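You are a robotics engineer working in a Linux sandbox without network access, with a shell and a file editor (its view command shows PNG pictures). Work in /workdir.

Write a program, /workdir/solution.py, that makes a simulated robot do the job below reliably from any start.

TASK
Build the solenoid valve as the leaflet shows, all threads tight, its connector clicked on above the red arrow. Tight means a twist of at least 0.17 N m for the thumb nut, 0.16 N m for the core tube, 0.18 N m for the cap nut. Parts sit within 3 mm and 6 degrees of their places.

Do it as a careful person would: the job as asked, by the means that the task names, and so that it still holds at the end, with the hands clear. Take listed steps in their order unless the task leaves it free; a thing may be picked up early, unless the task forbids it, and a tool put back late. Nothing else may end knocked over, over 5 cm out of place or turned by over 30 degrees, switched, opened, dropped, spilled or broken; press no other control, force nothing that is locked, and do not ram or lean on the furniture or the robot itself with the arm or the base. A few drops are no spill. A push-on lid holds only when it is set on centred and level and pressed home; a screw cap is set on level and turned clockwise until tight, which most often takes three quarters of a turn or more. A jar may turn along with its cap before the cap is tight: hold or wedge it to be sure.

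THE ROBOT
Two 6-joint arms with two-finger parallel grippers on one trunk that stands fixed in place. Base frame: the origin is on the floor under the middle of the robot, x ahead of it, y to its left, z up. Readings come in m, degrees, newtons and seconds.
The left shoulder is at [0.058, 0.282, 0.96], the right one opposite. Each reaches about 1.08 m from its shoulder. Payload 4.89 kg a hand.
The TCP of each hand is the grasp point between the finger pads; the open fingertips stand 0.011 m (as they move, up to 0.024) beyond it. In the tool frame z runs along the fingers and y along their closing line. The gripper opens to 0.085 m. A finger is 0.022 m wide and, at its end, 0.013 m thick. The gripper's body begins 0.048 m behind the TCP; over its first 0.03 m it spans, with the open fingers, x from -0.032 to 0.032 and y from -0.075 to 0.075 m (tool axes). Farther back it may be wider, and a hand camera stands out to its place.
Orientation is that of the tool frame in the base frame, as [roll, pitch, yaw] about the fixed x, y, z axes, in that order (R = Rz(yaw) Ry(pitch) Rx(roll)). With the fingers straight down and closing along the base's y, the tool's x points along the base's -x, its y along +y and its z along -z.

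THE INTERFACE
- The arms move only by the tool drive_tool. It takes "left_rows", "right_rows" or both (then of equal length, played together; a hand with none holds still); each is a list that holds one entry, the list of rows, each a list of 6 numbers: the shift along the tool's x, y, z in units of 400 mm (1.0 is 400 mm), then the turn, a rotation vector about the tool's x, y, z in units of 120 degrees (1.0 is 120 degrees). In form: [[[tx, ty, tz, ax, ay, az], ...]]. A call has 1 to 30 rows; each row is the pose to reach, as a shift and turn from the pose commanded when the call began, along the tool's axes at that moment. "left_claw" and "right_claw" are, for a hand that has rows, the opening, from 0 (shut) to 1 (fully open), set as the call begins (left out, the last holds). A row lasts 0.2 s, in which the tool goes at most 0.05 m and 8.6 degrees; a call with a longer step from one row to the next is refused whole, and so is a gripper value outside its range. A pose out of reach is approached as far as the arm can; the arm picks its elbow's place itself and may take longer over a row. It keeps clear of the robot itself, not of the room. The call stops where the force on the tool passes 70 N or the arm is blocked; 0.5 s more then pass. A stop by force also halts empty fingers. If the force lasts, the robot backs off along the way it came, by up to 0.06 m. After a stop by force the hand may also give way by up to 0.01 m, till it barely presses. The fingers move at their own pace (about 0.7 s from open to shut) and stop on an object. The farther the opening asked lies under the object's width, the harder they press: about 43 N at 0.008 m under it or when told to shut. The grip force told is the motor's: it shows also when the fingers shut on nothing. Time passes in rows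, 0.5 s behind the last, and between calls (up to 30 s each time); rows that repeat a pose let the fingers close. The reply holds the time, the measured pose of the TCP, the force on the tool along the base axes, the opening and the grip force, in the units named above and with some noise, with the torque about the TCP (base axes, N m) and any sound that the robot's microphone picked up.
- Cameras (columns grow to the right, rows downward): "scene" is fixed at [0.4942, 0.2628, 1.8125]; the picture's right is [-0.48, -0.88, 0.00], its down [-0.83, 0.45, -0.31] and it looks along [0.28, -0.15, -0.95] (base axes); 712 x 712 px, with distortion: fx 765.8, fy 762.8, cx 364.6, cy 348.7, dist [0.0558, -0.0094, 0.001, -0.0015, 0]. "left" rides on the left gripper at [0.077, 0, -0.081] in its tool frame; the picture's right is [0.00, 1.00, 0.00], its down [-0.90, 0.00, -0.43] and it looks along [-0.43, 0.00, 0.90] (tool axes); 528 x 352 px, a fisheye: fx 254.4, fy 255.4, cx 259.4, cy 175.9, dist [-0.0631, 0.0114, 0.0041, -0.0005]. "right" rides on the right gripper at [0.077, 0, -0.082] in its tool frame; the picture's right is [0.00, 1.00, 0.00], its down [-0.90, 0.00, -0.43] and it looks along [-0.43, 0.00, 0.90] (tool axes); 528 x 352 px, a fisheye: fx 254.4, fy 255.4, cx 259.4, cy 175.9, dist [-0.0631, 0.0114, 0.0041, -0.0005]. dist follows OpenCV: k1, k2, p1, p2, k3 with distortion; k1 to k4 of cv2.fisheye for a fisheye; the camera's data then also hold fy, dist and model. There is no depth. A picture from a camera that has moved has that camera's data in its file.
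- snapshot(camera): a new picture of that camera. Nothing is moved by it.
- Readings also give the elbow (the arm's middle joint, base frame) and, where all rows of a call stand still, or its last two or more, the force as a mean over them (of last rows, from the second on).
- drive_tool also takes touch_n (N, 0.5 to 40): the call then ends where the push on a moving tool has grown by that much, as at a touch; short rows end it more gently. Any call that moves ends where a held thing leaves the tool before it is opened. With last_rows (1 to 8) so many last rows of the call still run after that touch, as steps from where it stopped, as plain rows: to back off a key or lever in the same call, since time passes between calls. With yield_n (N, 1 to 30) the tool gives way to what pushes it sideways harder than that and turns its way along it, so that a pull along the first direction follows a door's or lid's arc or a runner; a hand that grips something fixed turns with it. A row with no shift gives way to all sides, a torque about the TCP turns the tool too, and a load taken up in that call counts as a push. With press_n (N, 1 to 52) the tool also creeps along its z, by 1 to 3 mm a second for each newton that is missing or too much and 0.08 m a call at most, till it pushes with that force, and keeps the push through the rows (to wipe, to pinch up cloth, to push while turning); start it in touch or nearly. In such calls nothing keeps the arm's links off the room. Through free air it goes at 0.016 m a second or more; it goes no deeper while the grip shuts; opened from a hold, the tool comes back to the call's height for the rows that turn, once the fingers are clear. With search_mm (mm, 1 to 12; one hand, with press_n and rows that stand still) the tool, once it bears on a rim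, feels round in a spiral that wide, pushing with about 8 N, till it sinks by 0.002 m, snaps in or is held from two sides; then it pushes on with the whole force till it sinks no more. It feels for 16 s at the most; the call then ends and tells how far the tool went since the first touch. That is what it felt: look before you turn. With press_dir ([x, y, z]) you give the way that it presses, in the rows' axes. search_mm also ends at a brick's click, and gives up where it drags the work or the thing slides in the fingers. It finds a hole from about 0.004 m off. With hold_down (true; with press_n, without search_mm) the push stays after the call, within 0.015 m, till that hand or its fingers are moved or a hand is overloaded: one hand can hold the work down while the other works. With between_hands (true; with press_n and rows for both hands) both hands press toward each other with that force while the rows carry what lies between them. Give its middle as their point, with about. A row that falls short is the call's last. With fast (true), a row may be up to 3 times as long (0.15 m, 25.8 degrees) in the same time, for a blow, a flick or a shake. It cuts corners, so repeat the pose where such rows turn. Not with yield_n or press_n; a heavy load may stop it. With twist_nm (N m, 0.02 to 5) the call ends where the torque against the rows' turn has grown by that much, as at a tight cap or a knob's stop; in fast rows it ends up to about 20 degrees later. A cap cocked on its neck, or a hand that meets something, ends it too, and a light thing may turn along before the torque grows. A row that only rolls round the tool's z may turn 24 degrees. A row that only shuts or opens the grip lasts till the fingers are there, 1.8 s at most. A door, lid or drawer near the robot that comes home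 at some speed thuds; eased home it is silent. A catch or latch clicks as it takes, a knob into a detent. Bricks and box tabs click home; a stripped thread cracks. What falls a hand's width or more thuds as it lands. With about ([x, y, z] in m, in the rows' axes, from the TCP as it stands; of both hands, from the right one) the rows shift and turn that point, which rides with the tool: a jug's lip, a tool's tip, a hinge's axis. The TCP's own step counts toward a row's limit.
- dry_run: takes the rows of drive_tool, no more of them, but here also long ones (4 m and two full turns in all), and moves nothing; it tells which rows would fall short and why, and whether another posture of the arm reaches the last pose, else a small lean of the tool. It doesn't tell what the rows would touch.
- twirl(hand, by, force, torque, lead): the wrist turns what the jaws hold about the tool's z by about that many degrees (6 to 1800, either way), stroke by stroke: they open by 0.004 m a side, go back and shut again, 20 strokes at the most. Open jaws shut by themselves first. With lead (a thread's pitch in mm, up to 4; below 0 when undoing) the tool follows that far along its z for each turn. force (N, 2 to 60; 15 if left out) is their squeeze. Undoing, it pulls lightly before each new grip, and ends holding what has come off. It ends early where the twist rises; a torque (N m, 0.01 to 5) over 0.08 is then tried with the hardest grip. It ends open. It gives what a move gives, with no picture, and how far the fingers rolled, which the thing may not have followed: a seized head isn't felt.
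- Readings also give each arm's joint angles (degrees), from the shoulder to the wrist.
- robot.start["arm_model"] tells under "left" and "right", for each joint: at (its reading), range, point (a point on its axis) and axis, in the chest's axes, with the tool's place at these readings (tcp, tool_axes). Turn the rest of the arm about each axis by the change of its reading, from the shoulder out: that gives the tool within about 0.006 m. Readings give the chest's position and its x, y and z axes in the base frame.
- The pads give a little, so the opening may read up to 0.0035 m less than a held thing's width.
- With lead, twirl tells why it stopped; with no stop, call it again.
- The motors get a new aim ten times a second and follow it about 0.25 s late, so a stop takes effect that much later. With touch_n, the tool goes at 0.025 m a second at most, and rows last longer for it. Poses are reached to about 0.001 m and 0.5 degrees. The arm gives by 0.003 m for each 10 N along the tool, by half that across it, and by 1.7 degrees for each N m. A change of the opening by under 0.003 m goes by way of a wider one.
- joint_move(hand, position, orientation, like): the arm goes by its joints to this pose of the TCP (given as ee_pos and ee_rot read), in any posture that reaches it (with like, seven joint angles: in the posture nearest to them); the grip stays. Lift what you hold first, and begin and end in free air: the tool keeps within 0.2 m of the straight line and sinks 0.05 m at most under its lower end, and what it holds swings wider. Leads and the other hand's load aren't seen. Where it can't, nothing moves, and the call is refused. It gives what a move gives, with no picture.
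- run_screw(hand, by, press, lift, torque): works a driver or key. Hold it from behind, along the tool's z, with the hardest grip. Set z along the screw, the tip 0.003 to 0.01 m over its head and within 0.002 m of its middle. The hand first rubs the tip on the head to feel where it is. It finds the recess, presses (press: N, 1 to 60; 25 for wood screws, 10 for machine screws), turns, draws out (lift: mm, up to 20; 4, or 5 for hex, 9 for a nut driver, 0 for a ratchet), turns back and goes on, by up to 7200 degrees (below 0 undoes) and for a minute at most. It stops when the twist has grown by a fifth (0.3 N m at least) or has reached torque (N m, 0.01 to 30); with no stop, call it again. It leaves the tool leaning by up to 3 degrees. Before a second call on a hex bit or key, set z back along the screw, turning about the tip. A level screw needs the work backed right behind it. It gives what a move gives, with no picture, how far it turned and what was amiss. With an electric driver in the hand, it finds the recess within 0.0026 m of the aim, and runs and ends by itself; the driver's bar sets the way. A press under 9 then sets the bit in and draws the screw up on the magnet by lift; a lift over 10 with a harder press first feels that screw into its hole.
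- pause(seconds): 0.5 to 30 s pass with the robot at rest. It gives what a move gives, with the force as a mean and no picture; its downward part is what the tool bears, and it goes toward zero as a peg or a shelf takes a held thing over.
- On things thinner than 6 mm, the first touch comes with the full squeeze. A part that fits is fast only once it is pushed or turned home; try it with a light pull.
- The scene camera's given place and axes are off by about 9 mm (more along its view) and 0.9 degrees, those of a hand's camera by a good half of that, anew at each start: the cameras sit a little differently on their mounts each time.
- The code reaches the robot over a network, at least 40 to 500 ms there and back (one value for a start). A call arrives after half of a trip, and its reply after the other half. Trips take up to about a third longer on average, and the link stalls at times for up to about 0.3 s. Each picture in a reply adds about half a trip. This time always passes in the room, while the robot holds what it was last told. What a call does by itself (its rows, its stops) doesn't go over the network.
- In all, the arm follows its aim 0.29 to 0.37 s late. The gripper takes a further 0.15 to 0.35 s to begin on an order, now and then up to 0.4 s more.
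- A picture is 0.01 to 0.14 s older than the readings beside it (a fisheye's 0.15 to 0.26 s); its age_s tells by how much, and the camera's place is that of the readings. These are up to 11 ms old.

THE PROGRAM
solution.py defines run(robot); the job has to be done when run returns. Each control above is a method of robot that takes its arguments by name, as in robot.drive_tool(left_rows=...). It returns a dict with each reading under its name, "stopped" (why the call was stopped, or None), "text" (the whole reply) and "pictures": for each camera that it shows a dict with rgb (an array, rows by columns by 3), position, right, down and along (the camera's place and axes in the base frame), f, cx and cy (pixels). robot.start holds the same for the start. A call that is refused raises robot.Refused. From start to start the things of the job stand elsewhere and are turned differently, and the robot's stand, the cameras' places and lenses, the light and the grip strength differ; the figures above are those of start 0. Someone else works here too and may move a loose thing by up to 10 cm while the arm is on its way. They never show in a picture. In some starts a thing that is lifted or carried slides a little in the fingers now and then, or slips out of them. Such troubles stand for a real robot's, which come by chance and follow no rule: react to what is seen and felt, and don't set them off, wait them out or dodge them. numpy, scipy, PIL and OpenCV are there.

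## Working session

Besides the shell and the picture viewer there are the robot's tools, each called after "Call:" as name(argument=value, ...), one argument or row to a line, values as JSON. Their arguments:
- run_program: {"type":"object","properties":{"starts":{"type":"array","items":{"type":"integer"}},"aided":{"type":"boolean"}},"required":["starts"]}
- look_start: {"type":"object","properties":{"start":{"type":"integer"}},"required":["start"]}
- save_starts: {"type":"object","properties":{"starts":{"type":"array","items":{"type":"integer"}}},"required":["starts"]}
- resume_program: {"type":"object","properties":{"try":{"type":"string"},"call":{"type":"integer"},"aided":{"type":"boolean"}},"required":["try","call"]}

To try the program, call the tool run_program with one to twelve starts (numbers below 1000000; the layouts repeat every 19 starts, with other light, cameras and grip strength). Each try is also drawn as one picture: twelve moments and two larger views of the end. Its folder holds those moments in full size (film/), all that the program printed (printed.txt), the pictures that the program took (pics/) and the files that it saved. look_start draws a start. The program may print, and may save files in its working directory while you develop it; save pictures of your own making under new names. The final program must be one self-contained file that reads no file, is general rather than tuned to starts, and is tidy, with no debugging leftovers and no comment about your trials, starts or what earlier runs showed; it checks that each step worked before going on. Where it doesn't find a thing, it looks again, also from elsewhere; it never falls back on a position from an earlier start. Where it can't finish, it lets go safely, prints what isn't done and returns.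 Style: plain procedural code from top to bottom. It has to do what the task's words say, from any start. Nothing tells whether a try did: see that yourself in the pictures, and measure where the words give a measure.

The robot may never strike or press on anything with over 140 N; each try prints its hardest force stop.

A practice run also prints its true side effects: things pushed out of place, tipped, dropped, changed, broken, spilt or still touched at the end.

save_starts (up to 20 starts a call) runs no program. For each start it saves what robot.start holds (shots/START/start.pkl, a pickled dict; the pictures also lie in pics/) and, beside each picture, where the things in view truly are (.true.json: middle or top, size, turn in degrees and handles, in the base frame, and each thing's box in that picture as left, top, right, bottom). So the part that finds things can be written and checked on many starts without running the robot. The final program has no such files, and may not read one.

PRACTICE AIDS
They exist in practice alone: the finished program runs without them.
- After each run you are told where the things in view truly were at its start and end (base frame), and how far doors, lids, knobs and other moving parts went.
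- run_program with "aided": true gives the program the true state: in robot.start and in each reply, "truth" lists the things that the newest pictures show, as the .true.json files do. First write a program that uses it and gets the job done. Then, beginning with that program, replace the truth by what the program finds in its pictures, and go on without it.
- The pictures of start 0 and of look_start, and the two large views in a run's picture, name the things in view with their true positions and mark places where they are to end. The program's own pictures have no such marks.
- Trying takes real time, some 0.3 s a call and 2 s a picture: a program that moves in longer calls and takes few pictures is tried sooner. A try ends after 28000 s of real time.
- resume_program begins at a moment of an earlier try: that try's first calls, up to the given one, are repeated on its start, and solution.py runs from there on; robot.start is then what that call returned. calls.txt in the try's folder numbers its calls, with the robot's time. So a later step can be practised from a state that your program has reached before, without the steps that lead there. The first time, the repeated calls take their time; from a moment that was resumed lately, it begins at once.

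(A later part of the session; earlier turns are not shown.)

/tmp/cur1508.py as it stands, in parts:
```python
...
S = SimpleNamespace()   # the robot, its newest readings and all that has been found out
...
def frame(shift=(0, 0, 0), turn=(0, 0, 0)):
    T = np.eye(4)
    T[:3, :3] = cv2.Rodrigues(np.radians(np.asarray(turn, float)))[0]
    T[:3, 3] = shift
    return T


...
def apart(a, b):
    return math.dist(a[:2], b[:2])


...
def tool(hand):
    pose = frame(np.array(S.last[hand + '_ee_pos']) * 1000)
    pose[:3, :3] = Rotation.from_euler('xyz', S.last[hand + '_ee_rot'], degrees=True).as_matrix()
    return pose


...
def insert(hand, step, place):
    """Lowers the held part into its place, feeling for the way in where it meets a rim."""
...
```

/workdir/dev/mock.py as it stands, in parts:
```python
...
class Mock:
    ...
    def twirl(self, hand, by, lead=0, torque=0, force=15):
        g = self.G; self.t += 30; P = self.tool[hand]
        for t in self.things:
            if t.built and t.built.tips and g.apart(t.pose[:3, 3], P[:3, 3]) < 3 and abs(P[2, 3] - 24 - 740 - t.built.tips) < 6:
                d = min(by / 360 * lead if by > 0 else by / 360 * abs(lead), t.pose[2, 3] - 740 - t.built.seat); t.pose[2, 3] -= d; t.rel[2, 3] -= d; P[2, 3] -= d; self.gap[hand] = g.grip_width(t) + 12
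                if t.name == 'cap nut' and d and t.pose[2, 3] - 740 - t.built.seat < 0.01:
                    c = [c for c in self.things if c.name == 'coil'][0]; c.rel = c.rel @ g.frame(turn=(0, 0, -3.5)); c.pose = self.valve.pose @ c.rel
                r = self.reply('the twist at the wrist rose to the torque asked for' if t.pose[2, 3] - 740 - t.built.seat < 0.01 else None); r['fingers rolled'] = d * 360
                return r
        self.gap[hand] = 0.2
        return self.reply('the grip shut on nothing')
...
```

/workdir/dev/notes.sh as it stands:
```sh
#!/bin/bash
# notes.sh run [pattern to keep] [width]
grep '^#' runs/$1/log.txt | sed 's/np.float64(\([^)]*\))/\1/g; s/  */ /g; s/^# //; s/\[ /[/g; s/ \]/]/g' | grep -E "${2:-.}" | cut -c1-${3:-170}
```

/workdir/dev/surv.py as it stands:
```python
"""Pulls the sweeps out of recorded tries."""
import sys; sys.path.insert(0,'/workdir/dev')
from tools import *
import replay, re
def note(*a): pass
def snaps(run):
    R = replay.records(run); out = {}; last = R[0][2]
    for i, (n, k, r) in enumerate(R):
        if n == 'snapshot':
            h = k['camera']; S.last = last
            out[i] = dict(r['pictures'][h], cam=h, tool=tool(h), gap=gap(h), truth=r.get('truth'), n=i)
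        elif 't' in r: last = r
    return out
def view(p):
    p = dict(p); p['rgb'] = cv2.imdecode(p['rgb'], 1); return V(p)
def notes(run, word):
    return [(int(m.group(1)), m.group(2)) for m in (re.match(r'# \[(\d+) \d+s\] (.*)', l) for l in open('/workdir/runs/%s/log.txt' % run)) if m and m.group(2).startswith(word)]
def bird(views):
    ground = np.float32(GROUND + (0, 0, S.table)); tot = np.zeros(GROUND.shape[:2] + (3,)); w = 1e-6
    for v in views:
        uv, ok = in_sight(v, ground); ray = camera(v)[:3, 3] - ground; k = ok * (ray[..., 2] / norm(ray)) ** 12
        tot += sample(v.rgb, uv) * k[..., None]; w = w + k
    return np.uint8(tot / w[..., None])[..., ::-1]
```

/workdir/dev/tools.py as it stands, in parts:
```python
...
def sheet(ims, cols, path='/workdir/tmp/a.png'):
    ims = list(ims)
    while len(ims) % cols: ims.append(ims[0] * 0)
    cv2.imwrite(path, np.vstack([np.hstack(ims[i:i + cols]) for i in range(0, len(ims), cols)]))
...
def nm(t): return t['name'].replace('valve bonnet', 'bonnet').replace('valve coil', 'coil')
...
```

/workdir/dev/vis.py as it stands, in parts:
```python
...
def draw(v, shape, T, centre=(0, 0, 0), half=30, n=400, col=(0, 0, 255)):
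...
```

Call:
run_program(
  starts=[20,29,30,35,36,38,42,44,45],
  aided=true,
)

```text
start 20: the program ran to its end; ended at 1653 s after 481 calls; force stops 0; side effects: none; picture: runs/018_start20/film.png
truly, at the start (base frame, m): valve body middle [0.825, 0.127, 0.77], turned -159.0 degrees; strainer middle [0.87, 0.237, 0.748], turned -88.0 degrees; diaphragm middle [0.841, 0.305, 0.748], turned 101.0 degrees; large spring middle [0.761, 0.287, 0.748], turned -103.0 degrees; valve bonnet middle [0.826, 0.466, 0.755], turned 20.0 degrees; plunger middle [0.642, 0.194, 0.759], turned -19.0 degrees; small spring middle [0.801, -0.159, 0.747], turned 91.0 degrees; valve coil middle [0.652, -0.016, 0.761], turned -141.0 degrees; coil ring middle [0.848, -0.287, 0.744], turned -96.0 degrees; thumb nut middle [0.7, 0.392, 0.751], turned -27.0 degrees; thumb nut middle [0.793, -0.116, 0.751], turned -27.0 degrees; core tube middle [0.731, -0.101, 0.777], turned -75.0 degrees; cap nut middle [0.719, -0.409, 0.747], turned 93.0 degrees; connector middle [0.666, -0.222, 0.755], turned 19.0 degrees
truly, at the end (base frame, m): valve body middle [0.825, 0.127, 0.77], turned -159.0 degrees; valve bonnet middle [0.825, 0.128, 0.795], turned 21.0 degrees; valve coil middle [0.82, 0.14, 0.836], turned -161.0 degrees; coil ring middle [0.824, 0.128, 0.862], turned -111.0 degrees; thumb nut middle [0.869, 0.144, 0.799], turned -58.0 degrees; thumb nut middle [0.78, 0.11, 0.799], turned -48.0 degrees; cap nut middle [0.825, 0.128, 0.874], turned 80.0 degrees; connector middle [0.811, 0.166, 0.842], turned -161.0 degrees
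The valve is built.

start 29: the program ran to its end; ended at 2019 s after 553 calls; force stops 0; side effects: none; picture: runs/018_start29/film.png
truly, at the start (base frame, m): valve body middle [0.847, -0.052, 0.77], turned 101.0 degrees; strainer middle [0.912, 0.373, 0.748], turned -16.0 degrees; diaphragm middle [0.714, 0.036, 0.748], turned -50.0 degrees; large spring middle [0.843, 0.28, 0.748], turned 80.0 degrees; valve bonnet middle [0.747, 0.181, 0.755], turned 57.0 degrees; plunger middle [0.712, -0.021, 0.759], turned 37.0 degrees; small spring middle [0.772, 0.085, 0.747], turned -96.0 degrees; valve coil middle [0.749, -0.251, 0.761], turned -159.0 degrees; coil ring middle [1.034, -0.27, 0.744], turned 171.0 degrees; thumb nut middle [0.825, 0.327, 0.751], turned 110.0 degrees; thumb nut middle [0.73, 0.314, 0.751], turned -18.0 degrees; core tube middle [0.709, -0.098, 0.777], turned 109.0 degrees; cap nut middle [0.885, -0.375, 0.747], turned -37.0 degrees; connector middle [1.007, -0.338, 0.755], turned 30.0 degrees
truly, at the end (base frame, m): valve body middle [0.83, -0.053, 0.77], turned 101.0 degrees; valve bonnet middle [0.829, -0.054, 0.795], turned 101.0 degrees; valve coil middle [0.842, -0.051, 0.836], turned 102.0 degrees; coil ring middle [0.83, -0.054, 0.862], turned -82.0 degrees; thumb nut middle [0.839, -0.1, 0.799], turned 106.0 degrees; thumb nut middle [0.821, -0.006, 0.799], turned -49.0 degrees; cap nut middle [0.829, -0.054, 0.874], turned -57.0 degrees; connector middle [0.87, -0.045, 0.842], turned 102.0 degrees
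The valve is built.

start 30: the program ran to its end; ended at 1620 s after 541 calls; force stops 0; side effects: none; picture: runs/018_start30/film.png
truly, at the start (base frame, m): valve body middle [0.78, -0.051, 0.77], turned -97.0 degrees; strainer middle [0.69, -0.092, 0.748], turned -147.0 degrees; diaphragm middle [0.88, -0.008, 0.748], turned -70.0 degrees; large spring middle [0.786, 0.252, 0.748], turned 171.0 degrees; valve bonnet middle [0.772, 0.143, 0.755], turned 175.0 degrees; plunger middle [1.099, -0.252, 0.759], turned 130.0 degrees; small spring middle [0.8, -0.272, 0.747], turned -19.0 degrees; valve coil middle [0.927, -0.156, 0.761], turned -20.0 degrees; coil ring middle [0.754, -0.281, 0.744], turned -55.0 degrees; thumb nut middle [0.712, 0.212, 0.751], turned 117.0 degrees; thumb nut middle [0.943, 0.029, 0.751], turned -94.0 degrees; core tube middle [0.868, -0.238, 0.777], turned 24.0 degrees; cap nut middle [0.675, -0.257, 0.747], turned -106.0 degrees; connector middle [0.989, -0.278, 0.755], turned 59.0 degrees
truly, at the end (base frame, m): valve body middle [0.78, -0.051, 0.77], turned -97.0 degrees; valve bonnet middle [0.78, -0.052, 0.795], turned -97.0 degrees; small spring middle [0.8, -0.272, 0.747], turned -19.0 degrees; valve coil middle [0.927, -0.156, 0.761], turned -20.0 degrees; coil ring middle [0.754, -0.281, 0.744], turned -55.0 degrees; thumb nut middle [0.786, -0.004, 0.799], turned 94.0 degrees; thumb nut middle [0.774, -0.099, 0.799], turned -117.0 degrees; core tube middle [0.868, -0.238, 0.777], turned 24.0 degrees; cap nut middle [0.675, -0.257, 0.747], turned -106.0 degrees; connector middle [0.989, -0.278, 0.755], turned 59.0 degrees
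Not done: plunger, small spring, core tube, coil, coil ring, cap nut, connector

start 35: the program ran to its end; ended at 1512 s after 405 calls; force stops 0; side effects: none; picture: runs/018_start35/film.png
truly, at the start (base frame, m): valve body middle [0.716, -0.051, 0.77], turned 38.0 degrees; strainer middle [0.92, -0.016, 0.748], turned 90.0 degrees; diaphragm middle [0.903, 0.148, 0.748], turned -88.0 degrees; large spring middle [0.82, 0.129, 0.748], turned -47.0 degrees; valve bonnet middle [0.745, 0.232, 0.755], turned 92.0 degrees; plunger middle [0.838, -0.319, 0.759], turned 170.0 degrees; small spring middle [0.733, -0.214, 0.747], turned 128.0 degrees; valve coil middle [0.87, -0.583, 0.761], turned 93.0 degrees; coil ring middle [0.759, -0.531, 0.744], turned 94.0 degrees; thumb nut middle [0.678, 0.294, 0.751], turned 44.0 degrees; thumb nut middle [0.877, -0.102, 0.751], turned -36.0 degrees; core tube middle [0.851, -0.174, 0.777], turned 159.0 degrees; cap nut middle [0.782, -0.246, 0.747], turned 54.0 degrees; connector middle [0.913, -0.291, 0.755], turned -11.0 degrees
truly, at the end (base frame, m): valve body middle [0.716, -0.051, 0.77], turned 38.0 degrees; valve bonnet middle [0.717, -0.051, 0.795], turned 38.0 degrees; plunger middle [0.716, -0.052, 0.821], turned -170.0 degrees; small spring middle [0.716, -0.051, 0.841], turned 118.0 degrees; valve coil middle [0.724, -0.062, 0.836], turned 36.0 degrees; coil ring middle [0.716, -0.051, 0.862], turned 79.0 degrees; thumb nut middle [0.678, -0.081, 0.799], turned 24.0 degrees; thumb nut middle [0.754, -0.022, 0.799], turned -37.0 degrees; core tube middle [0.717, -0.051, 0.839], turned 171.0 degrees; cap nut middle [0.717, -0.051, 0.874], turned 51.0 degrees; connector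 middle [0.741, -0.085, 0.842], turned 37.0 degrees
The valve is built.

start 36: the program ran to its end; ended at 2754 s after 902 calls; force stops 0; side effects: none; picture: runs/018_start36/film.png
truly, at the start (base frame, m): valve body middle [0.863, 0.025, 0.77], turned 159.0 degrees; strainer middle [0.84, 0.181, 0.748], turned 36.0 degrees; diaphragm middle [0.838, 0.383, 0.748], turned -95.0 degrees; large spring middle [0.886, 0.186, 0.748], turned -64.0 degrees; valve bonnet middle [0.733, 0.404, 0.755], turned -64.0 degrees; plunger middle [0.718, 0.024, 0.759], turned -81.0 degrees; small spring middle [0.794, -0.108, 0.747], turned -107.0 degrees; valve coil middle [0.902, -0.193, 0.761], turned -9.0 degrees; coil ring middle [0.836, -0.261, 0.744], turned 84.0 degrees; thumb nut middle [0.78, 0.146, 0.751], turned -130.0 degrees; thumb nut middle [0.875, 0.306, 0.751], turned 141.0 degrees; core tube middle [0.709, -0.398, 0.777], turned 163.0 degrees; cap nut middle [0.912, -0.382, 0.747], turned 115.0 degrees; connector middle [0.818, -0.178, 0.755], turned 6.0 degrees
truly, at the end (base frame, m): valve body middle [0.833, 0.053, 0.77], turned 159.0 degrees; valve bonnet middle [0.833, 0.053, 0.795], turned -21.0 degrees; valve coil middle [0.838, 0.065, 0.836], turned 159.0 degrees; coil ring middle [0.832, 0.053, 0.862], turned -169.0 degrees; thumb nut middle [0.878, 0.036, 0.799], turned 152.0 degrees; thumb nut middle [0.788, 0.07, 0.799], turned 95.0 degrees; cap nut middle [0.833, 0.053, 0.874], turned 108.0 degrees; connector middle [0.848, 0.092, 0.842], turned 159.0 degrees
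The valve is built.

start 38: the program ran to its end; ended at 1086 s after 359 calls; force stops 0; side effects: none; picture: runs/018_start38/film.png
truly, at the start (base frame, m): valve body middle [0.775, 0.136, 0.77], turned -17.0 degrees; strainer middle [0.643, 0.008, 0.748], turned -50.0 degrees; diaphragm middle [0.829, 0.361, 0.748], turned -73.0 degrees; large spring middle [0.797, 0.426, 0.748], turned -179.0 degrees; valve bonnet middle [0.671, 0.365, 0.755], turned 61.0 degrees; plunger middle [0.841, -0.124, 0.759], turned -3.0 degrees; small spring middle [0.829, -0.241, 0.747], turned 36.0 degrees; valve coil middle [0.729, -0.04, 0.761], turned 53.0 degrees; coil ring middle [0.755, -0.179, 0.744], turned 22.0 degrees; thumb nut middle [0.761, 0.356, 0.751], turned 53.0 degrees; thumb nut middle [0.647, 0.139, 0.751], turned -143.0 degrees; core tube middle [0.888, -0.299, 0.777], turned 84.0 degrees; cap nut middle [0.828, -0.39, 0.747], turned 43.0 degrees; connector middle [0.673, -0.254, 0.755], turned 178.0 degrees
truly, at the end (base frame, m): valve body middle [0.775, 0.136, 0.77], turned -17.0 degrees; strainer middle [0.643, 0.008, 0.748], turned -50.0 degrees; diaphragm middle [0.829, 0.361, 0.748], turned -73.0 degrees; large spring middle [0.77, 0.437, 0.748], turned 178.0 degrees; valve bonnet middle [0.671, 0.365, 0.755], turned 61.0 degrees; plunger middle [0.881, -0.126, 0.747], turned 108.0 degrees; small spring middle [0.829, -0.241, 0.747], turned 36.0 degrees; valve coil middle [0.729, -0.04, 0.761], turned 53.0 degrees; coil ring middle [0.755, -0.179, 0.744], turned 22.0 degrees; thumb nut middle [0.761, 0.356, 0.751], turned 53.0 degrees; thumb nut middle [0.741, 0.283, 0.751], turned -159.0 degrees; core tube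 middle [0.821, -0.001, 0.777], turned -104.0 degrees; cap nut middle [0.828, -0.39, 0.747], turned 43.0 degrees; connector middle [0.675, -0.253, 0.755], turned 178.0 degrees

start 42: the program ran to its end; ended at 1354 s after 507 calls; force stops 0; side effects: none; picture: runs/018_start42/film.png
truly, at the start (base frame, m): valve body middle [0.767, 0.079, 0.77], turned 85.0 degrees; strainer middle [0.697, 0.323, 0.748], turned 7.0 degrees; diaphragm middle [0.877, 0.171, 0.748], turned -161.0 degrees; large spring middle [0.754, 0.313, 0.748], turned 173.0 degrees; valve bonnet middle [0.89, 0.284, 0.755], turned 22.0 degrees; plunger middle [0.655, 0.113, 0.759], turned -97.0 degrees; small spring middle [0.732, -0.33, 0.747], turned -15.0 degrees; valve coil middle [0.812, -0.07, 0.761], turned 11.0 degrees; coil ring middle [0.788, -0.224, 0.744], turned -174.0 degrees; thumb nut middle [0.626, 0.041, 0.751], turned 29.0 degrees; thumb nut middle [0.651, 0.166, 0.751], turned 169.0 degrees; core tube middle [0.896, -0.334, 0.777], turned 173.0 degrees; cap nut middle [0.702, -0.086, 0.747], turned -82.0 degrees; connector middle [0.637, -0.32, 0.755], turned -104.0 degrees
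truly, at the end (base frame, m): valve body middle [0.767, 0.079, 0.77], turned 85.0 degrees; strainer middle [0.721, 0.378, 0.748], turned -115.0 degrees; diaphragm middle [0.877, 0.171, 0.748], turned -161.0 degrees; large spring middle [0.754, 0.313, 0.748], turned 173.0 degrees; valve bonnet middle [0.89, 0.284, 0.755], turned 22.0 degrees; plunger middle [0.647, 0.134, 0.747], turned -148.0 degrees; small spring middle [0.729, -0.334, 0.747], turned -63.0 degrees; valve coil middle [0.812, -0.07, 0.761], turned 11.0 degrees; coil ring middle [0.788, -0.224, 0.744], turned -174.0 degrees; thumb nut middle [0.603, 0.054, 0.752], turned 50.0 degrees; thumb nut middle [0.651, 0.166, 0.751], turned 169.0 degrees; cap nut middle [0.88, -0.163, 0.747], turned 26.0 degrees; connector middle [0.637, -0.32, 0.755], turned -104.0 degrees; leaflet middle [1.071, -0.076, 0.873], turned -98.0 degrees; wire reel middle [1.15, -0.42, 0.78], turned -70.0 degrees

start 44: the program ran to its end; ended at 610 s after 241 calls; force stops 0; side effects: none; picture: runs/018_start44/film.png
truly, at the start (base frame, m): valve body middle [0.817, -0.11, 0.77], turned 52.0 degrees; strainer middle [0.729, 0.061, 0.748], turned 90.0 degrees; diaphragm middle [0.84, 0.057, 0.748], turned 142.0 degrees; large spring middle [0.623, 0.282, 0.748], turned -127.0 degrees; valve bonnet middle [0.714, 0.153, 0.755], turned -89.0 degrees; plunger middle [0.769, -0.281, 0.759], turned 17.0 degrees; small spring middle [0.722, -0.325, 0.747], turned 34.0 degrees; valve coil middle [0.656, -0.481, 0.761], turned 90.0 degrees; coil ring middle [0.939, -0.447, 0.744], turned 56.0 degrees; thumb nut middle [0.913, 0.102, 0.751], turned 61.0 degrees; thumb nut middle [0.831, 0.238,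 0.751], turned 62.0 degrees; core tube middle [0.683, -0.132, 0.777], turned -91.0 degrees; cap nut middle [0.686, -0.083, 0.747], turned -95.0 degrees; connector middle [0.854, -0.332, 0.755], turned -34.0 degrees
truly, at the end (base frame, m): valve body middle [0.817, -0.11, 0.77], turned 52.0 degrees; strainer middle [0.729, 0.061, 0.748], turned 90.0 degrees; diaphragm middle [0.798, 0.042, 0.748], turned 142.0 degrees; large spring middle [0.651, -0.017, 0.748], turned -115.0 degrees; valve bonnet middle [0.714, 0.153, 0.755], turned -89.0 degrees; plunger middle [0.769, -0.281, 0.759], turned 17.0 degrees; valve coil middle [0.656, -0.481, 0.761], turned 90.0 degrees; coil ring middle [0.94, -0.399, 0.744], turned 63.0 degrees; thumb nut middle [0.913, 0.102, 0.751], turned 61.0 degrees; thumb nut middle [0.719, 0.001, 0.751], turned 74.0 degrees; core tube middle [0.683, -0.132, 0.777], turned -91.0 degrees; cap nut middle [0.686, -0.083, 0.747], turned -95.0 degrees; connector middle [0.854, -0.332, 0.755], turned -34.0 degrees; leaflet middle [1.068, -0.093, 0.873], turned -89.0 degrees

start 45: the program ran to its end; ended at 556 s after 232 calls; force stops 0; side effects: none; picture: runs/018_start45/film.png
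truly, at the start (base frame, m): valve body middle [0.761, -0.136, 0.77], turned -59.0 degrees; strainer middle [0.782, 0.157, 0.748], turned -128.0 degrees; diaphragm middle [0.788, 0.315, 0.748], turned -45.0 degrees; large spring middle [0.946, 0.096, 0.748], turned 151.0 degrees; valve bonnet middle [0.77, 0.432, 0.755], turned -144.0 degrees; plunger middle [0.625, -0.306, 0.759], turned -77.0 degrees; small spring middle [0.75, -0.301, 0.747], turned -72.0 degrees; valve coil middle [0.698, 0.078, 0.761], turned -6.0 degrees; coil ring middle [0.893, -0.253, 0.744], turned 44.0 degrees; thumb nut middle [0.81, 0.04, 0.751], turned -134.0 degrees; thumb nut middle [0.676, 0.328, 0.751], turned 50.0 degrees; core tube middle [0.627, -0.105, 0.777], turned -49.0 degrees; cap nut middle [0.712, -0.357, 0.747], turned -139.0 degrees; connector middle [0.899, -0.161, 0.755], turned 56.0 degrees
truly, at the end (base frame, m): valve body middle [0.761, -0.136, 0.77], turned -59.0 degrees; strainer middle [0.802, 0.186, 0.748], turned -102.0 degrees; diaphragm middle [0.788, 0.315, 0.748], turned -45.0 degrees; large spring middle [0.946, 0.096, 0.748], turned 151.0 degrees; valve bonnet middle [0.77, 0.432, 0.755], turned -144.0 degrees; plunger middle [0.842, -0.042, 0.759], turned -3.0 degrees; small spring middle [0.75, -0.301, 0.747], turned -72.0 degrees; valve coil middle [0.705, 0.126, 0.761], turned -6.0 degrees; coil ring middle [0.893, -0.253, 0.744], turned 44.0 degrees; thumb nut middle [0.81, 0.04, 0.751], turned -134.0 degrees; thumb nut middle [0.676, 0.328, 0.751], turned 50.0 degrees; core tube middle [0.627, -0.105, 0.777], turned -49.0 degrees; cap nut middle [0.712, -0.357, 0.747], turned -139.0 degrees; connector middle [0.898, -0.162, 0.755],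 turned 57.0 degrees; leaflet middle [1.096, -0.039, 0.873], turned -84.0 degrees
```

```bash
cd /workdir; for r in 20 29 30 35 36; do echo "== $r"; dev/notes.sh 018_start$r 'screwed|tighten|TROUBLE|inspected coil \[|rss|drag' 175 | sed 's/stopped in row/row/; s/; the commanded.*//; s/the twist at the wrist rose to the //'; done
```

```text
== 20
[203 610s] screwed thumb nut 7 18.0 torque asked for 
[239 848s] screwed thumb nut 7 27.0 torque asked for 
[328 1149s] screwed core tube 5 0.0 torque asked for 
[356 1210s] inspected coil [0.28 -0.03 0.71] tilt 0.4 yaw 2.8 [0.75 0.74 0.41 0.24 0.18] <true [824. 127. 815.] yaw -156 tilt 0>
[448 1582s] screwed cap nut 7 7.0 torque asked for 
[456 1595s] inspected coil [0.13 -0.06 0.16] tilt 0.6 yaw -1.8 [0.75 0.76 0.56 0.31 0.2] <true [824. 127. 815.] yaw -161 tilt 0>
rss 308 cpu 143
== 29
[67 165s] drag right 22 180 0 [847.5 -51.3 773.03 -78.78 0.] 
[218 725s] screwed thumb nut 7 360.0 
[222 735s] tighten thumb nut 0.26 went 3.2 24.6 20.0 [0.6 -0.4 0.1] row 4 (left hand): the torque grew by the amount asked
[270 1036s] screwed thumb nut 7 360.0 
[274 1051s] tighten thumb nut 0.26 went 29.7 24.7 20.1 [-0.2 0.1 -0.1] None 
[279 1067s] tighten thumb nut 0.26 went 29.8 24.8 20.1 [0.7 0.4 -0.2] None 
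[284 1083s] tighten thumb nut 0.21 went 27.8 24.5 19.6 [0.6 0.5 -0.5] row 29 (right hand): the torque grew by the amount asked
[324 1161s] TROUBLE small spring nothing bears the small spring 
[415 1539s] screwed core tube 5 360.0 
[420 1552s] tighten core tube 0.26 went 13.9 32.9 19.9 [0.2 1.1 1.] row 15 (right hand): the torque grew by the amount asked
[446 1614s] inspected coil [-0.38 0.18 0.7] tilt 0.2 yaw 2.9 [0.8 0.8 0.46 0.33 0.21] <true [829. -54. 815.] yaw 104 tilt 0>
[508 1908s] screwed cap nut 6 332.0 torque asked for 
[516 1924s] inspected coil [-0.59 0.15 0.57] tilt 0.1 yaw 1.2 [0.78 0.78 0.46 0.38 0.28] <true [829. -54. 815.] yaw 102 tilt 0>
rss 332 cpu 195
== 30
[137 322s] TROUBLE large spring the large spring is not where it seemed to be 
[180 442s] TROUBLE large spring the large spring is not where it seemed to be 
[355 996s] screwed thumb nut 7 9.0 torque asked for 
[403 1248s] screwed thumb nut 7 9.0 torque asked for 
[415 1273s] TROUBLE plunger no way to take hold of the plunger 
[461 1397s] TROUBLE plunger the plunger has not been seen 
[507 1521s] TROUBLE plunger the plunger has not been seen 
[539 1585s] TROUBLE plunger no way to take hold of the plunger 
rss 323 cpu 470
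== 35
[189 606s] screwed thumb nut 7 8.0 torque asked for 
[220 842s] screwed thumb nut 7 8.0 torque asked for 
[295 1108s] screwed core tube 5 0.0 torque asked for 
[319 1165s] inspected coil [0.07 -0.5 0.89] tilt 0.2 yaw 3.3 [0.77 0.79 0.47 0.32 0.23] <true [716. -52. 815.] yaw 41 tilt 0>
[374 1448s] screwed cap nut 7 0.0 torque asked for 
[382 1462s] inspected coil [-0.08 -0.38 0.53] tilt 0.2 yaw -1.4 [0.74 0.75 0.51 0.41 0.28] <true [716. -51. 815.] yaw 36 tilt 0>
rss 319 cpu 146
== 36
[67 159s] drag left 40 140 0 [862.96 24.59 772.83 -20.7 0.] 
[232 500s] TROUBLE bonnet the bonnet does not go in 
[305 690s] TROUBLE thumb nut the left hand was stopped: row 11 (left hand): the held thing left the tool
[335 751s] drag left 10 110 0 [836.59 47.34 772.79 -20.46 0.] 
[384 900s] TROUBLE thumb nut nothing bears the thumb nut 
[463 1276s] screwed thumb nut 7 7.0 torque asked for 
[532 1583s] screwed thumb nut 7 8.0 torque asked for 
[584 1686s] TROUBLE core tube no free way for the right hand 
[619 1788s] TROUBLE core tube no free way for the right hand 
[723 2164s] screwed core tube 4 331.0 torque asked for 
[769 2273s] inspected coil [-1.07 -0.31 -0.09] tilt 0.4 yaw 3.1 [0.76 0.75 0.43 0.33 0.18] <true [834. 53. 815.] yaw 162 tilt 0>
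[852 2639s] screwed cap nut 7 0.0 torque asked for 
[860 2653s] inspected coil [-1.2 -0.23 0.08] tilt 0.5 yaw -0.0 [0.74 0.74 0.53 0.38 0.26] <true [833. 52. 815.] yaw 159 tilt 0>
rss 327 cpu 472
```

```bash
cd /workdir && for r in 38 42 44 45; do echo "== $r"; dev/notes.sh 018_start$r 'TOPPLE|STOOD|TROUBLE|tilt [1-9][0-9]|rss|set down' 130 | sed 's/stopped in row/row/; s/; the commanded.*//'; done
```

```text
== 38
[107 329s] NOTOPPLE connector the right hand fell short of its aim 
[138 403s] seen plunger 0.39 [822.64 -93.7 746.8] -57 90 <true [835. -109. 737.] yaw 41 tilt 90>
[138 403s] seen core tube 0.38 [881.85 -256.03 758.07] 104 98 <true [890. -292. 725.] yaw -2 tilt 99>
[138 403s] seen large spring 0.25 [776.32 449.46 748.4] 131 90 <true [783. 443. 737.] yaw -141 tilt 90>
[138 403s] seen thumb nut 0.2 [645.49 178.37 745.57] -97 61 <true [645. 169. 731.] yaw -149 tilt 61>
[142 441s] found plunger [822.76 -93.66 746.63] -41.0 90 <true [835. -109. 737.] yaw 41 tilt 90>
[147 460s] set down plunger 0.19 
[162 498s] TROUBLE plunger the plunger is not where it seemed to be 
[193 574s] seen core tube 0.36 [882.09 -256.62 758.07] 104 98 <true [890. -292. 725.] yaw -2 tilt 99>
[193 574s] seen plunger 0.35 [899.39 -119.83 746.8] 25 90 <true [881. -126. 737.] yaw 108 tilt 90>
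[193 574s] seen large spring 0.27 [787.63 435.23 748.4] -43 90 <true [783. 443. 737.] yaw -141 tilt 90>
[193 574s] seen thumb nut 0.17 [634.93 165.36 752.1] -157 90 <true [645. 169. 731.] yaw -149 tilt 61>
[197 612s] found plunger [869.77 -129.47 746.63] 16.0 90 <true [881. -126. 737.] yaw 108 tilt 90>
[197 612s] TROUBLE plunger no way to take hold of the plunger 
[228 688s] seen core tube 0.4 [882.04 -256.62 758.07] 104 98 <true [890. -292. 725.] yaw -2 tilt 99>
[228 688s] seen large spring 0.21 [789.55 449.04 748.4] -150 90 <true [783. 443. 737.] yaw -141 tilt 90>
[228 688s] seen plunger 0.17 [899.56 -119.48 746.8] 175 90 <true [881. -126. 737.] yaw 108 tilt 90>
[232 726s] found plunger [869.64 -129.82 746.63] 3.9 90 <true [881. -126. 737.] yaw 108 tilt 90>
[232 726s] TROUBLE plunger no way to take hold of the plunger 
[263 802s] seen core tube 0.36 [881.94 -256.03 758.07] 103 98 <true [890. -292. 725.] yaw -2 tilt 99>
[263 802s] seen large spring 0.26 [776.52 449.29 748.4] 135 90 <true [783. 443. 737.] yaw -141 tilt 90>
[263 802s] seen thumb nut 0.2 [645.69 178.16 745.57] -98 61 <true [645. 169. 731.] yaw -149 tilt 61>
[263 802s] seen plunger 0.14 [899.44 -119.02 746.8] 29 90 <true [881. -126. 737.] yaw 108 tilt 90>
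[268 845s] found thumb nut [644.63 179.16 744.93] -96.1 61 <true [645. 169. 731.] yaw -149 tilt 61>
[274 864s] set down thumb nut -0.58 
[293 908s] STOOD thumb nut <true [741. 283. 740.] yaw -159 tilt 0> 
[299 924s] found core tube [881.48 -256.41 757.9] 104.0 98 <true [890. -292. 725.] yaw -2 tilt 99>
[305 948s] set down core tube 1.71 
[315 975s] STOOD core tube <true [821. -1. 740.] yaw -105 tilt 0> 
[321 989s] found large spring [777.19 449.08 747.75] 113.1 90 <true [783. 443. 737.] yaw -141 tilt 90>
[326 1005s] set down large spring 0.19 
[337 1025s] STOOD large spring <true [779. 440. 740.] yaw 175 tilt 0> 
[358 1083s] STOOD connector <true [675. -258. 740.] yaw 178 tilt 0> 
rss 314 cpu 427
== 42
[112 297s] NOTOPPLE cap nut the left hand was stopped: row 2 (left hand): the held thing left the tool
[142 354s] seen cap nut 0.32 [701.39 -85.81 753.6] -155 90 <true [708. -85. 736.] yaw -85 tilt 90>
[142 354s] seen strainer 0.28 [599.51 39.58 748.29] 67 87 <true [707. 342. 738.] yaw -41 tilt 90>
[142 354s] seen small spring 0.27 [728.69 -334.73 740.] 0 0 <true [729. -334. 740.] yaw -63 tilt 180>
[142 354s] seen plunger 0.19 [636.04 149.1 746.8] -55 90 <true [647. 134. 737.] yaw -148 tilt 90>
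[147 396s] TROUBLE strainer the strainer is not where it seemed to be 
[178 460s] seen cap nut 0.31 [701.57 -86.8 753.6] -14 90 <true [708. -85. 736.] yaw -85 tilt 90>
[178 460s] seen small spring 0.31 [730.03 -334.62 740.] 0 0 <true [729. -334. 740.] yaw -63 tilt 180>
[178 460s] seen strainer 0.24 [606.65 576.62 748.29] -61 87 <true [707. 342. 738.] yaw -41 tilt 90>
[178 460s] seen thumb nut 0.18 [606.56 52.47 762.] -180 180 <true [603. 54. 737.] yaw 50 tilt 90>
[183 501s] TROUBLE strainer the strainer is not where it seemed to be 
[213 556s] seen cap nut 0.38 [701.38 -86.42 753.6] 22 90 <true [708. -85. 736.] yaw -85 tilt 90>
[213 556s] seen small spring 0.34 [729.07 -334.29 740.] 0 0 <true [729. -334. 740.] yaw -63 tilt 180>
[213 556s] seen strainer 0.21 [706.63 340.13 756.8] -180 180 <true [707. 342. 738.] yaw -41 tilt 90>
[218 595s] found strainer [702.24 336.18 746.93] 50.9 87 <true [707. 342. 738.] yaw -41 tilt 90>
[224 615s] set down strainer -0.32 
[239 645s] found strainer [721.35 379.43 738.64] 0.0 0 <true [721. 379. 740.] yaw -115 tilt 180>
[243 653s] STOOD strainer <true [721. 379. 740.] yaw -115 tilt 179> 
[257 688s] found small spring [728.68 -333.79 739.93] -0.0 0 <true [729. -334. 740.] yaw -63 tilt 180>
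[261 695s] STOOD small spring <true [729. -334. 740.] yaw -63 tilt 180> 
[272 715s] STOOD thumb nut <true [651. 166. 740.] yaw 169 tilt 0> 
[273 717s] TROUBLE plunger the plunger has not been seen 
[303 774s] seen strainer 0.49 [721.64 378.16 740.] 0 0 <true [721. 378. 740.] yaw -115 tilt 180>
[303 774s] seen cap nut 0.32 [701.35 -85.92 753.6] -175 90 <true [708. -85. 736.] yaw -85 tilt 90>
[303 774s] seen small spring 0.25 [728.68 -334.52 740.] 0 0 <true [729. -334. 740.] yaw -63 tilt 180>
[303 774s] seen thumb nut 0.21 [612.23 55.92 752.1] 30 90 <true [603. 54. 737.] yaw 50 tilt 90>
[303 774s] TROUBLE plunger the plunger has not been seen 
[334 865s] seen strainer 0.55 [722.23 377.59 740.] 0 0 <true [721. 378. 740.] yaw -115 tilt 180>
[334 865s] seen small spring 0.37 [729.34 -334.45 740.] 0 0 <true [729. -334. 740.] yaw -63 tilt 180>
[334 865s] seen cap nut 0.31 [701.44 -86.49 753.6] 13 90 <true [708. -85. 736.] yaw -85 tilt 90>
[334 865s] seen thumb nut 0.17 [606.98 52.54 762.] -180 180 <true [603. 54. 737.] yaw 50 tilt 90>
[334 865s] TROUBLE plunger the plunger has not been seen 
[364 953s] seen strainer 0.39 [721.25 379.23 740.] 0 0 <true [721. 378. 740.] yaw -115 tilt 180>
[364 953s] seen cap nut 0.39 [701.52 -86.56 753.6] 22 90 <true [708. -85. 736.] yaw -85 tilt 90>
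[364 953s] seen small spring 0.29 [728.95 -334.86 740.] 0 0 <true [729. -334. 740.] yaw -63 tilt 180>
[369 996s] found cap nut [712.46 -84.79 752.24] -132.2 90 <true [708. -85. 736.] yaw -85 tilt 90>
[375 1020s] set down cap nut 1.63 
[390 1056s] found cap nut [743.84 -252.82 754.73] -180.0 180 <true [744. -253. 740.] yaw -37 tilt 180>
[396 1073s] set down cap nut -0.07 
[402 1082s] found cap nut [719.84 -262.71 753.53] 56.1 90 <true [721. -259. 739.] yaw -30 tilt 90>
[408 1106s] set down cap nut 2.33 
[414 1115s] found cap nut [723.18 -254.7 754.73] -179.8 180 <true [723. -254. 740.] yaw 140 tilt 180>
[421 1138s] set down cap nut 0.11 
[427 1148s] found cap nut [875.52 -155.31 753.53] -110.9 90 <true [874. -159. 734.] yaw 163 tilt 90>
[434 1175s] set down cap nut 2.03 
[435 1177s] TROUBLE cap nut the cap nut can not be brought to the valve 
[466 1236s] seen strainer 0.5 [721.33 378.06 740.] 0 0 <true [721. 378. 740.] yaw -115 tilt 180>
[466 1236s] seen cap nut 0.38 [878.74 -164.28 740.] 0 0 <true [878. -165. 740.] yaw 27 tilt 180>
[466 1236s] seen small spring 0.22 [729.15 -334.28 740.] 0 0 <true [729. -334. 740.] yaw -63 tilt 180>
[466 1236s] seen thumb nut 0.22 [612.58 55.6 752.1] 18 90 <true [603. 54. 737.] yaw 50 tilt 90>
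[466 1236s] seen plunger 0.19 [636.18 148.98 746.8] 119 90 <true [647. 134. 737.] yaw -148 tilt 90>
[479 1293s] found cap nut [877.86 -165.46 754.73] -179.7 180 <true [878. -165. 740.] yaw 27 tilt 180>
[484 1312s] set down cap nut 0.28 
[490 1321s] found cap nut [880.59 -169.02 753.53] -112.4 90 <true [882. -161. 734.] yaw -20 tilt 90>
[495 1336s] set down cap nut -0.37 
[506 1352s] STOOD cap nut <true [880. -163. 740.] yaw 26 tilt 0> 
rss 327 cpu 625
== 44
[70 189s] NOTOPPLE core tube the right hand fell short of its aim 
[144 350s] seen thumb nut 0.23 [800.08 214.09 745.57] 29 61 <true [808. 219. 731.] yaw 97 tilt 61>
[144 350s] seen large spring 0.17 [596.63 269.21 748.4] -159 90 <true [602. 271. 740.] yaw 117 tilt 90>
[162 417s] STOOD core tube <true [683. -132. 740.] yaw -90 tilt 0> 
[174 457s] set down diaphragm -1.0 
[184 478s] STOOD diaphragm <true [798. 42. 740.] yaw 141 tilt 0> 
[194 494s] STOOD coil ring <true [939. -398. 740.] yaw 63 tilt 0> 
[200 507s] found large spring [595.22 266.79 747.79] -146.7 90 <true [602. 271. 740.] yaw 117 tilt 90>
[205 527s] set down large spring 0.49 
[217 550s] STOOD large spring <true [655. -8. 740.] yaw -127 tilt 0> 
[223 566s] found thumb nut [799.73 214.44 744.97] 26.4 61 <true [808. 219. 731.] yaw 97 tilt 61>
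[228 584s] set down thumb nut -0.35 
[240 608s] STOOD thumb nut <true [719. 1. 740.] yaw 74 tilt 0> 
rss 314 cpu 200
== 45
[69 152s] NOTOPPLE connector max() iterable argument is empty 
[89 228s] NOTOPPLE small spring list index out of range 
[132 313s] seen plunger 0.42 [654.95 -300.08 746.8] 5 90 <true [636. -303. 738.] yaw -81 tilt 90>
[132 313s] seen strainer 0.27 [784.32 184.15 748.29] -115 87 <true [782. 176. 738.] yaw -28 tilt 90>
[149 378s] STOOD connector <true [893. -159. 740.] yaw 57 tilt 0> 
[159 397s] STOOD coil <true [706. 139. 740.] yaw -6 tilt 0> 
[165 413s] found strainer [785.35 184.08 747.59] -117.2 87 <true [782. 176. 738.] yaw -28 tilt 90>
[172 429s] set down strainer -0.57 
[193 471s] STOOD strainer <true [802. 186. 740.] yaw -102 tilt 0> 
[204 492s] STOOD small spring <true [750. -301. 740.] yaw -72 tilt 0> 
[211 508s] found plunger [655.31 -300.26 746.1] -176.4 90 <true [636. -303. 738.] yaw -81 tilt 90>
[219 531s] set down plunger -1.45 
[231 554s] STOOD plunger <true [842. -42. 740.] yaw -3 tilt 0> 
rss 313 cpu 196
```

```bash
cd /workdir && cat > dev/peek2.py <<'EOF'
"""peek2.py run:name:n,n ...: crops round the true place of a part"""
import sys; sys.path.insert(0,'/workdir/dev')
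from surv import *
import functools
SN=functools.lru_cache(None)(snaps)
def mounts(run):
    import re
    for n,t in notes(run,'calibrated'):
        m=re.findall(r'\[([^\]]*)\]',t); S.mount[t.split()[1]]=frame([float(x) for x in m[1].split()])
def crop(run,name,k,half=28,n=250):
    P=SN(run); p=P[k]; v=view(p); mounts(run)
    ts=[t for t in p['truth'] if nm(t)==name]
    if not ts: return np.zeros((n,n,3),np.uint8)
    t=min(ts,key=lambda t:apart(np.array(t['centre'])*1000,v.tool[:3,3]))
    return draw(v,None,frame(np.array(t['centre'])*1000),(0,0,0),half,n,text='%s %d t%.0f'%(run[-2:],k,t['tilt']))
if __name__=='__main__':
    ims=[]
    for a in sys.argv[1:]:
        run,name,ns=a.split(':'); ims+=[crop(run,name,int(k)) for k in ns.split(',')]
    sheet(ims,min(6,len(ims)))
EOF
for r in 38 42 45; do grep -B5 -E "examined (plunger|strainer|cap nut)" runs/018_start$r/log.txt | grep -E "snap|examined" | awk '{ if ($1=="#") print $0; else printf "%s ", $1}' | cut -c1-110; done; python3 - <<'EOF'
import sys; sys.path.insert(0,'/workdir/dev')
from surv import *
P=snaps('018_start38'); print([t for t in P[142]['truth'] if t['name']=='plunger'])
EOF
```

```text
140 142 # [142 441s] examined plunger 0.54 [0.   0.11 0.   0.04 0.11 0.   0.   0.03 0.05] 
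160 162 # [162 498s] examined plunger 0.1 [] 
195 197 # [197 612s] examined plunger 0.49 [0.   0.13 0.   0.05 0.18 0.   0.07 0.05] 
230 232 # [232 726s] examined plunger 0.52 [0.   0.13 0.   0.06 0.16 0.   0.07 0.02] 
145 147 # [147 396s] examined strainer 0.08 [0.08 0.12 0.   0.   0.06 0.09 0.02 0.   0.  ] 
181 183 # [183 501s] examined strainer 0.04 [0.06 0.   0.03 0.03 0.  ] 
216 218 # [218 595s] examined strainer 0.29 [0.12 0.07 0.1  0.   0.   0.04 0.2  0.04] 
237 239 # [239 645s] examined strainer 0.57 [0.17 0.05 0.14 0.03 0.11 0.24 0.03 0.   0.08] 
367 369 # [369 996s] examined cap nut 0.31 [0.06 0.13 0.  ] 
388 390 # [390 1056s] examined cap nut 0.35 [0.   0.11 0.12 0.03 0.08 0.   0.   0.  ] 
400 402 # [402 1082s] examined cap nut 0.25 [0.08 0.11 0.  ] 
412 414 # [414 1115s] examined cap nut 0.44 [0.15 0.  ] 
425 427 # [427 1148s] examined cap nut 0.38 [0.06 0.14 0.  ] 
477 479 # [479 1293s] examined cap nut 0.34 [0.09 0.11 0.  ] 
488 490 # [490 1321s] examined cap nut 0.34 [0.05 0.11 0.  ] 
500 502 # [502 1346s] examined cap nut 0.51 [0.1  0.16 0.  ] 
163 165 # [165 413s] examined strainer 0.36 [0.07 0.21 0.   0.02 0.08 0.04 0.04 0.03] 
185 187 # [187 462s] examined strainer 0.64 [0.2  0.26 0.   0.03 0.1  0.05 0.17 0.04] 
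209 211 # [211 508s] examined plunger 0.57 [0.11 0.08 0.   0.   0.04 0.   0.03 0.04] 
224 226 # [226 546s] examined plunger 0.38 [0.04 0.13 0.   0.04 0.04] 
[{'name': 'plunger', 'centre': [0.835, -0.109, 0.747], 'size': [0.014, 0.014, 0.039], 'yaw': 41.0, 'tilt': 90, 'foot_top_z': [0.737, 0.757]}]
```

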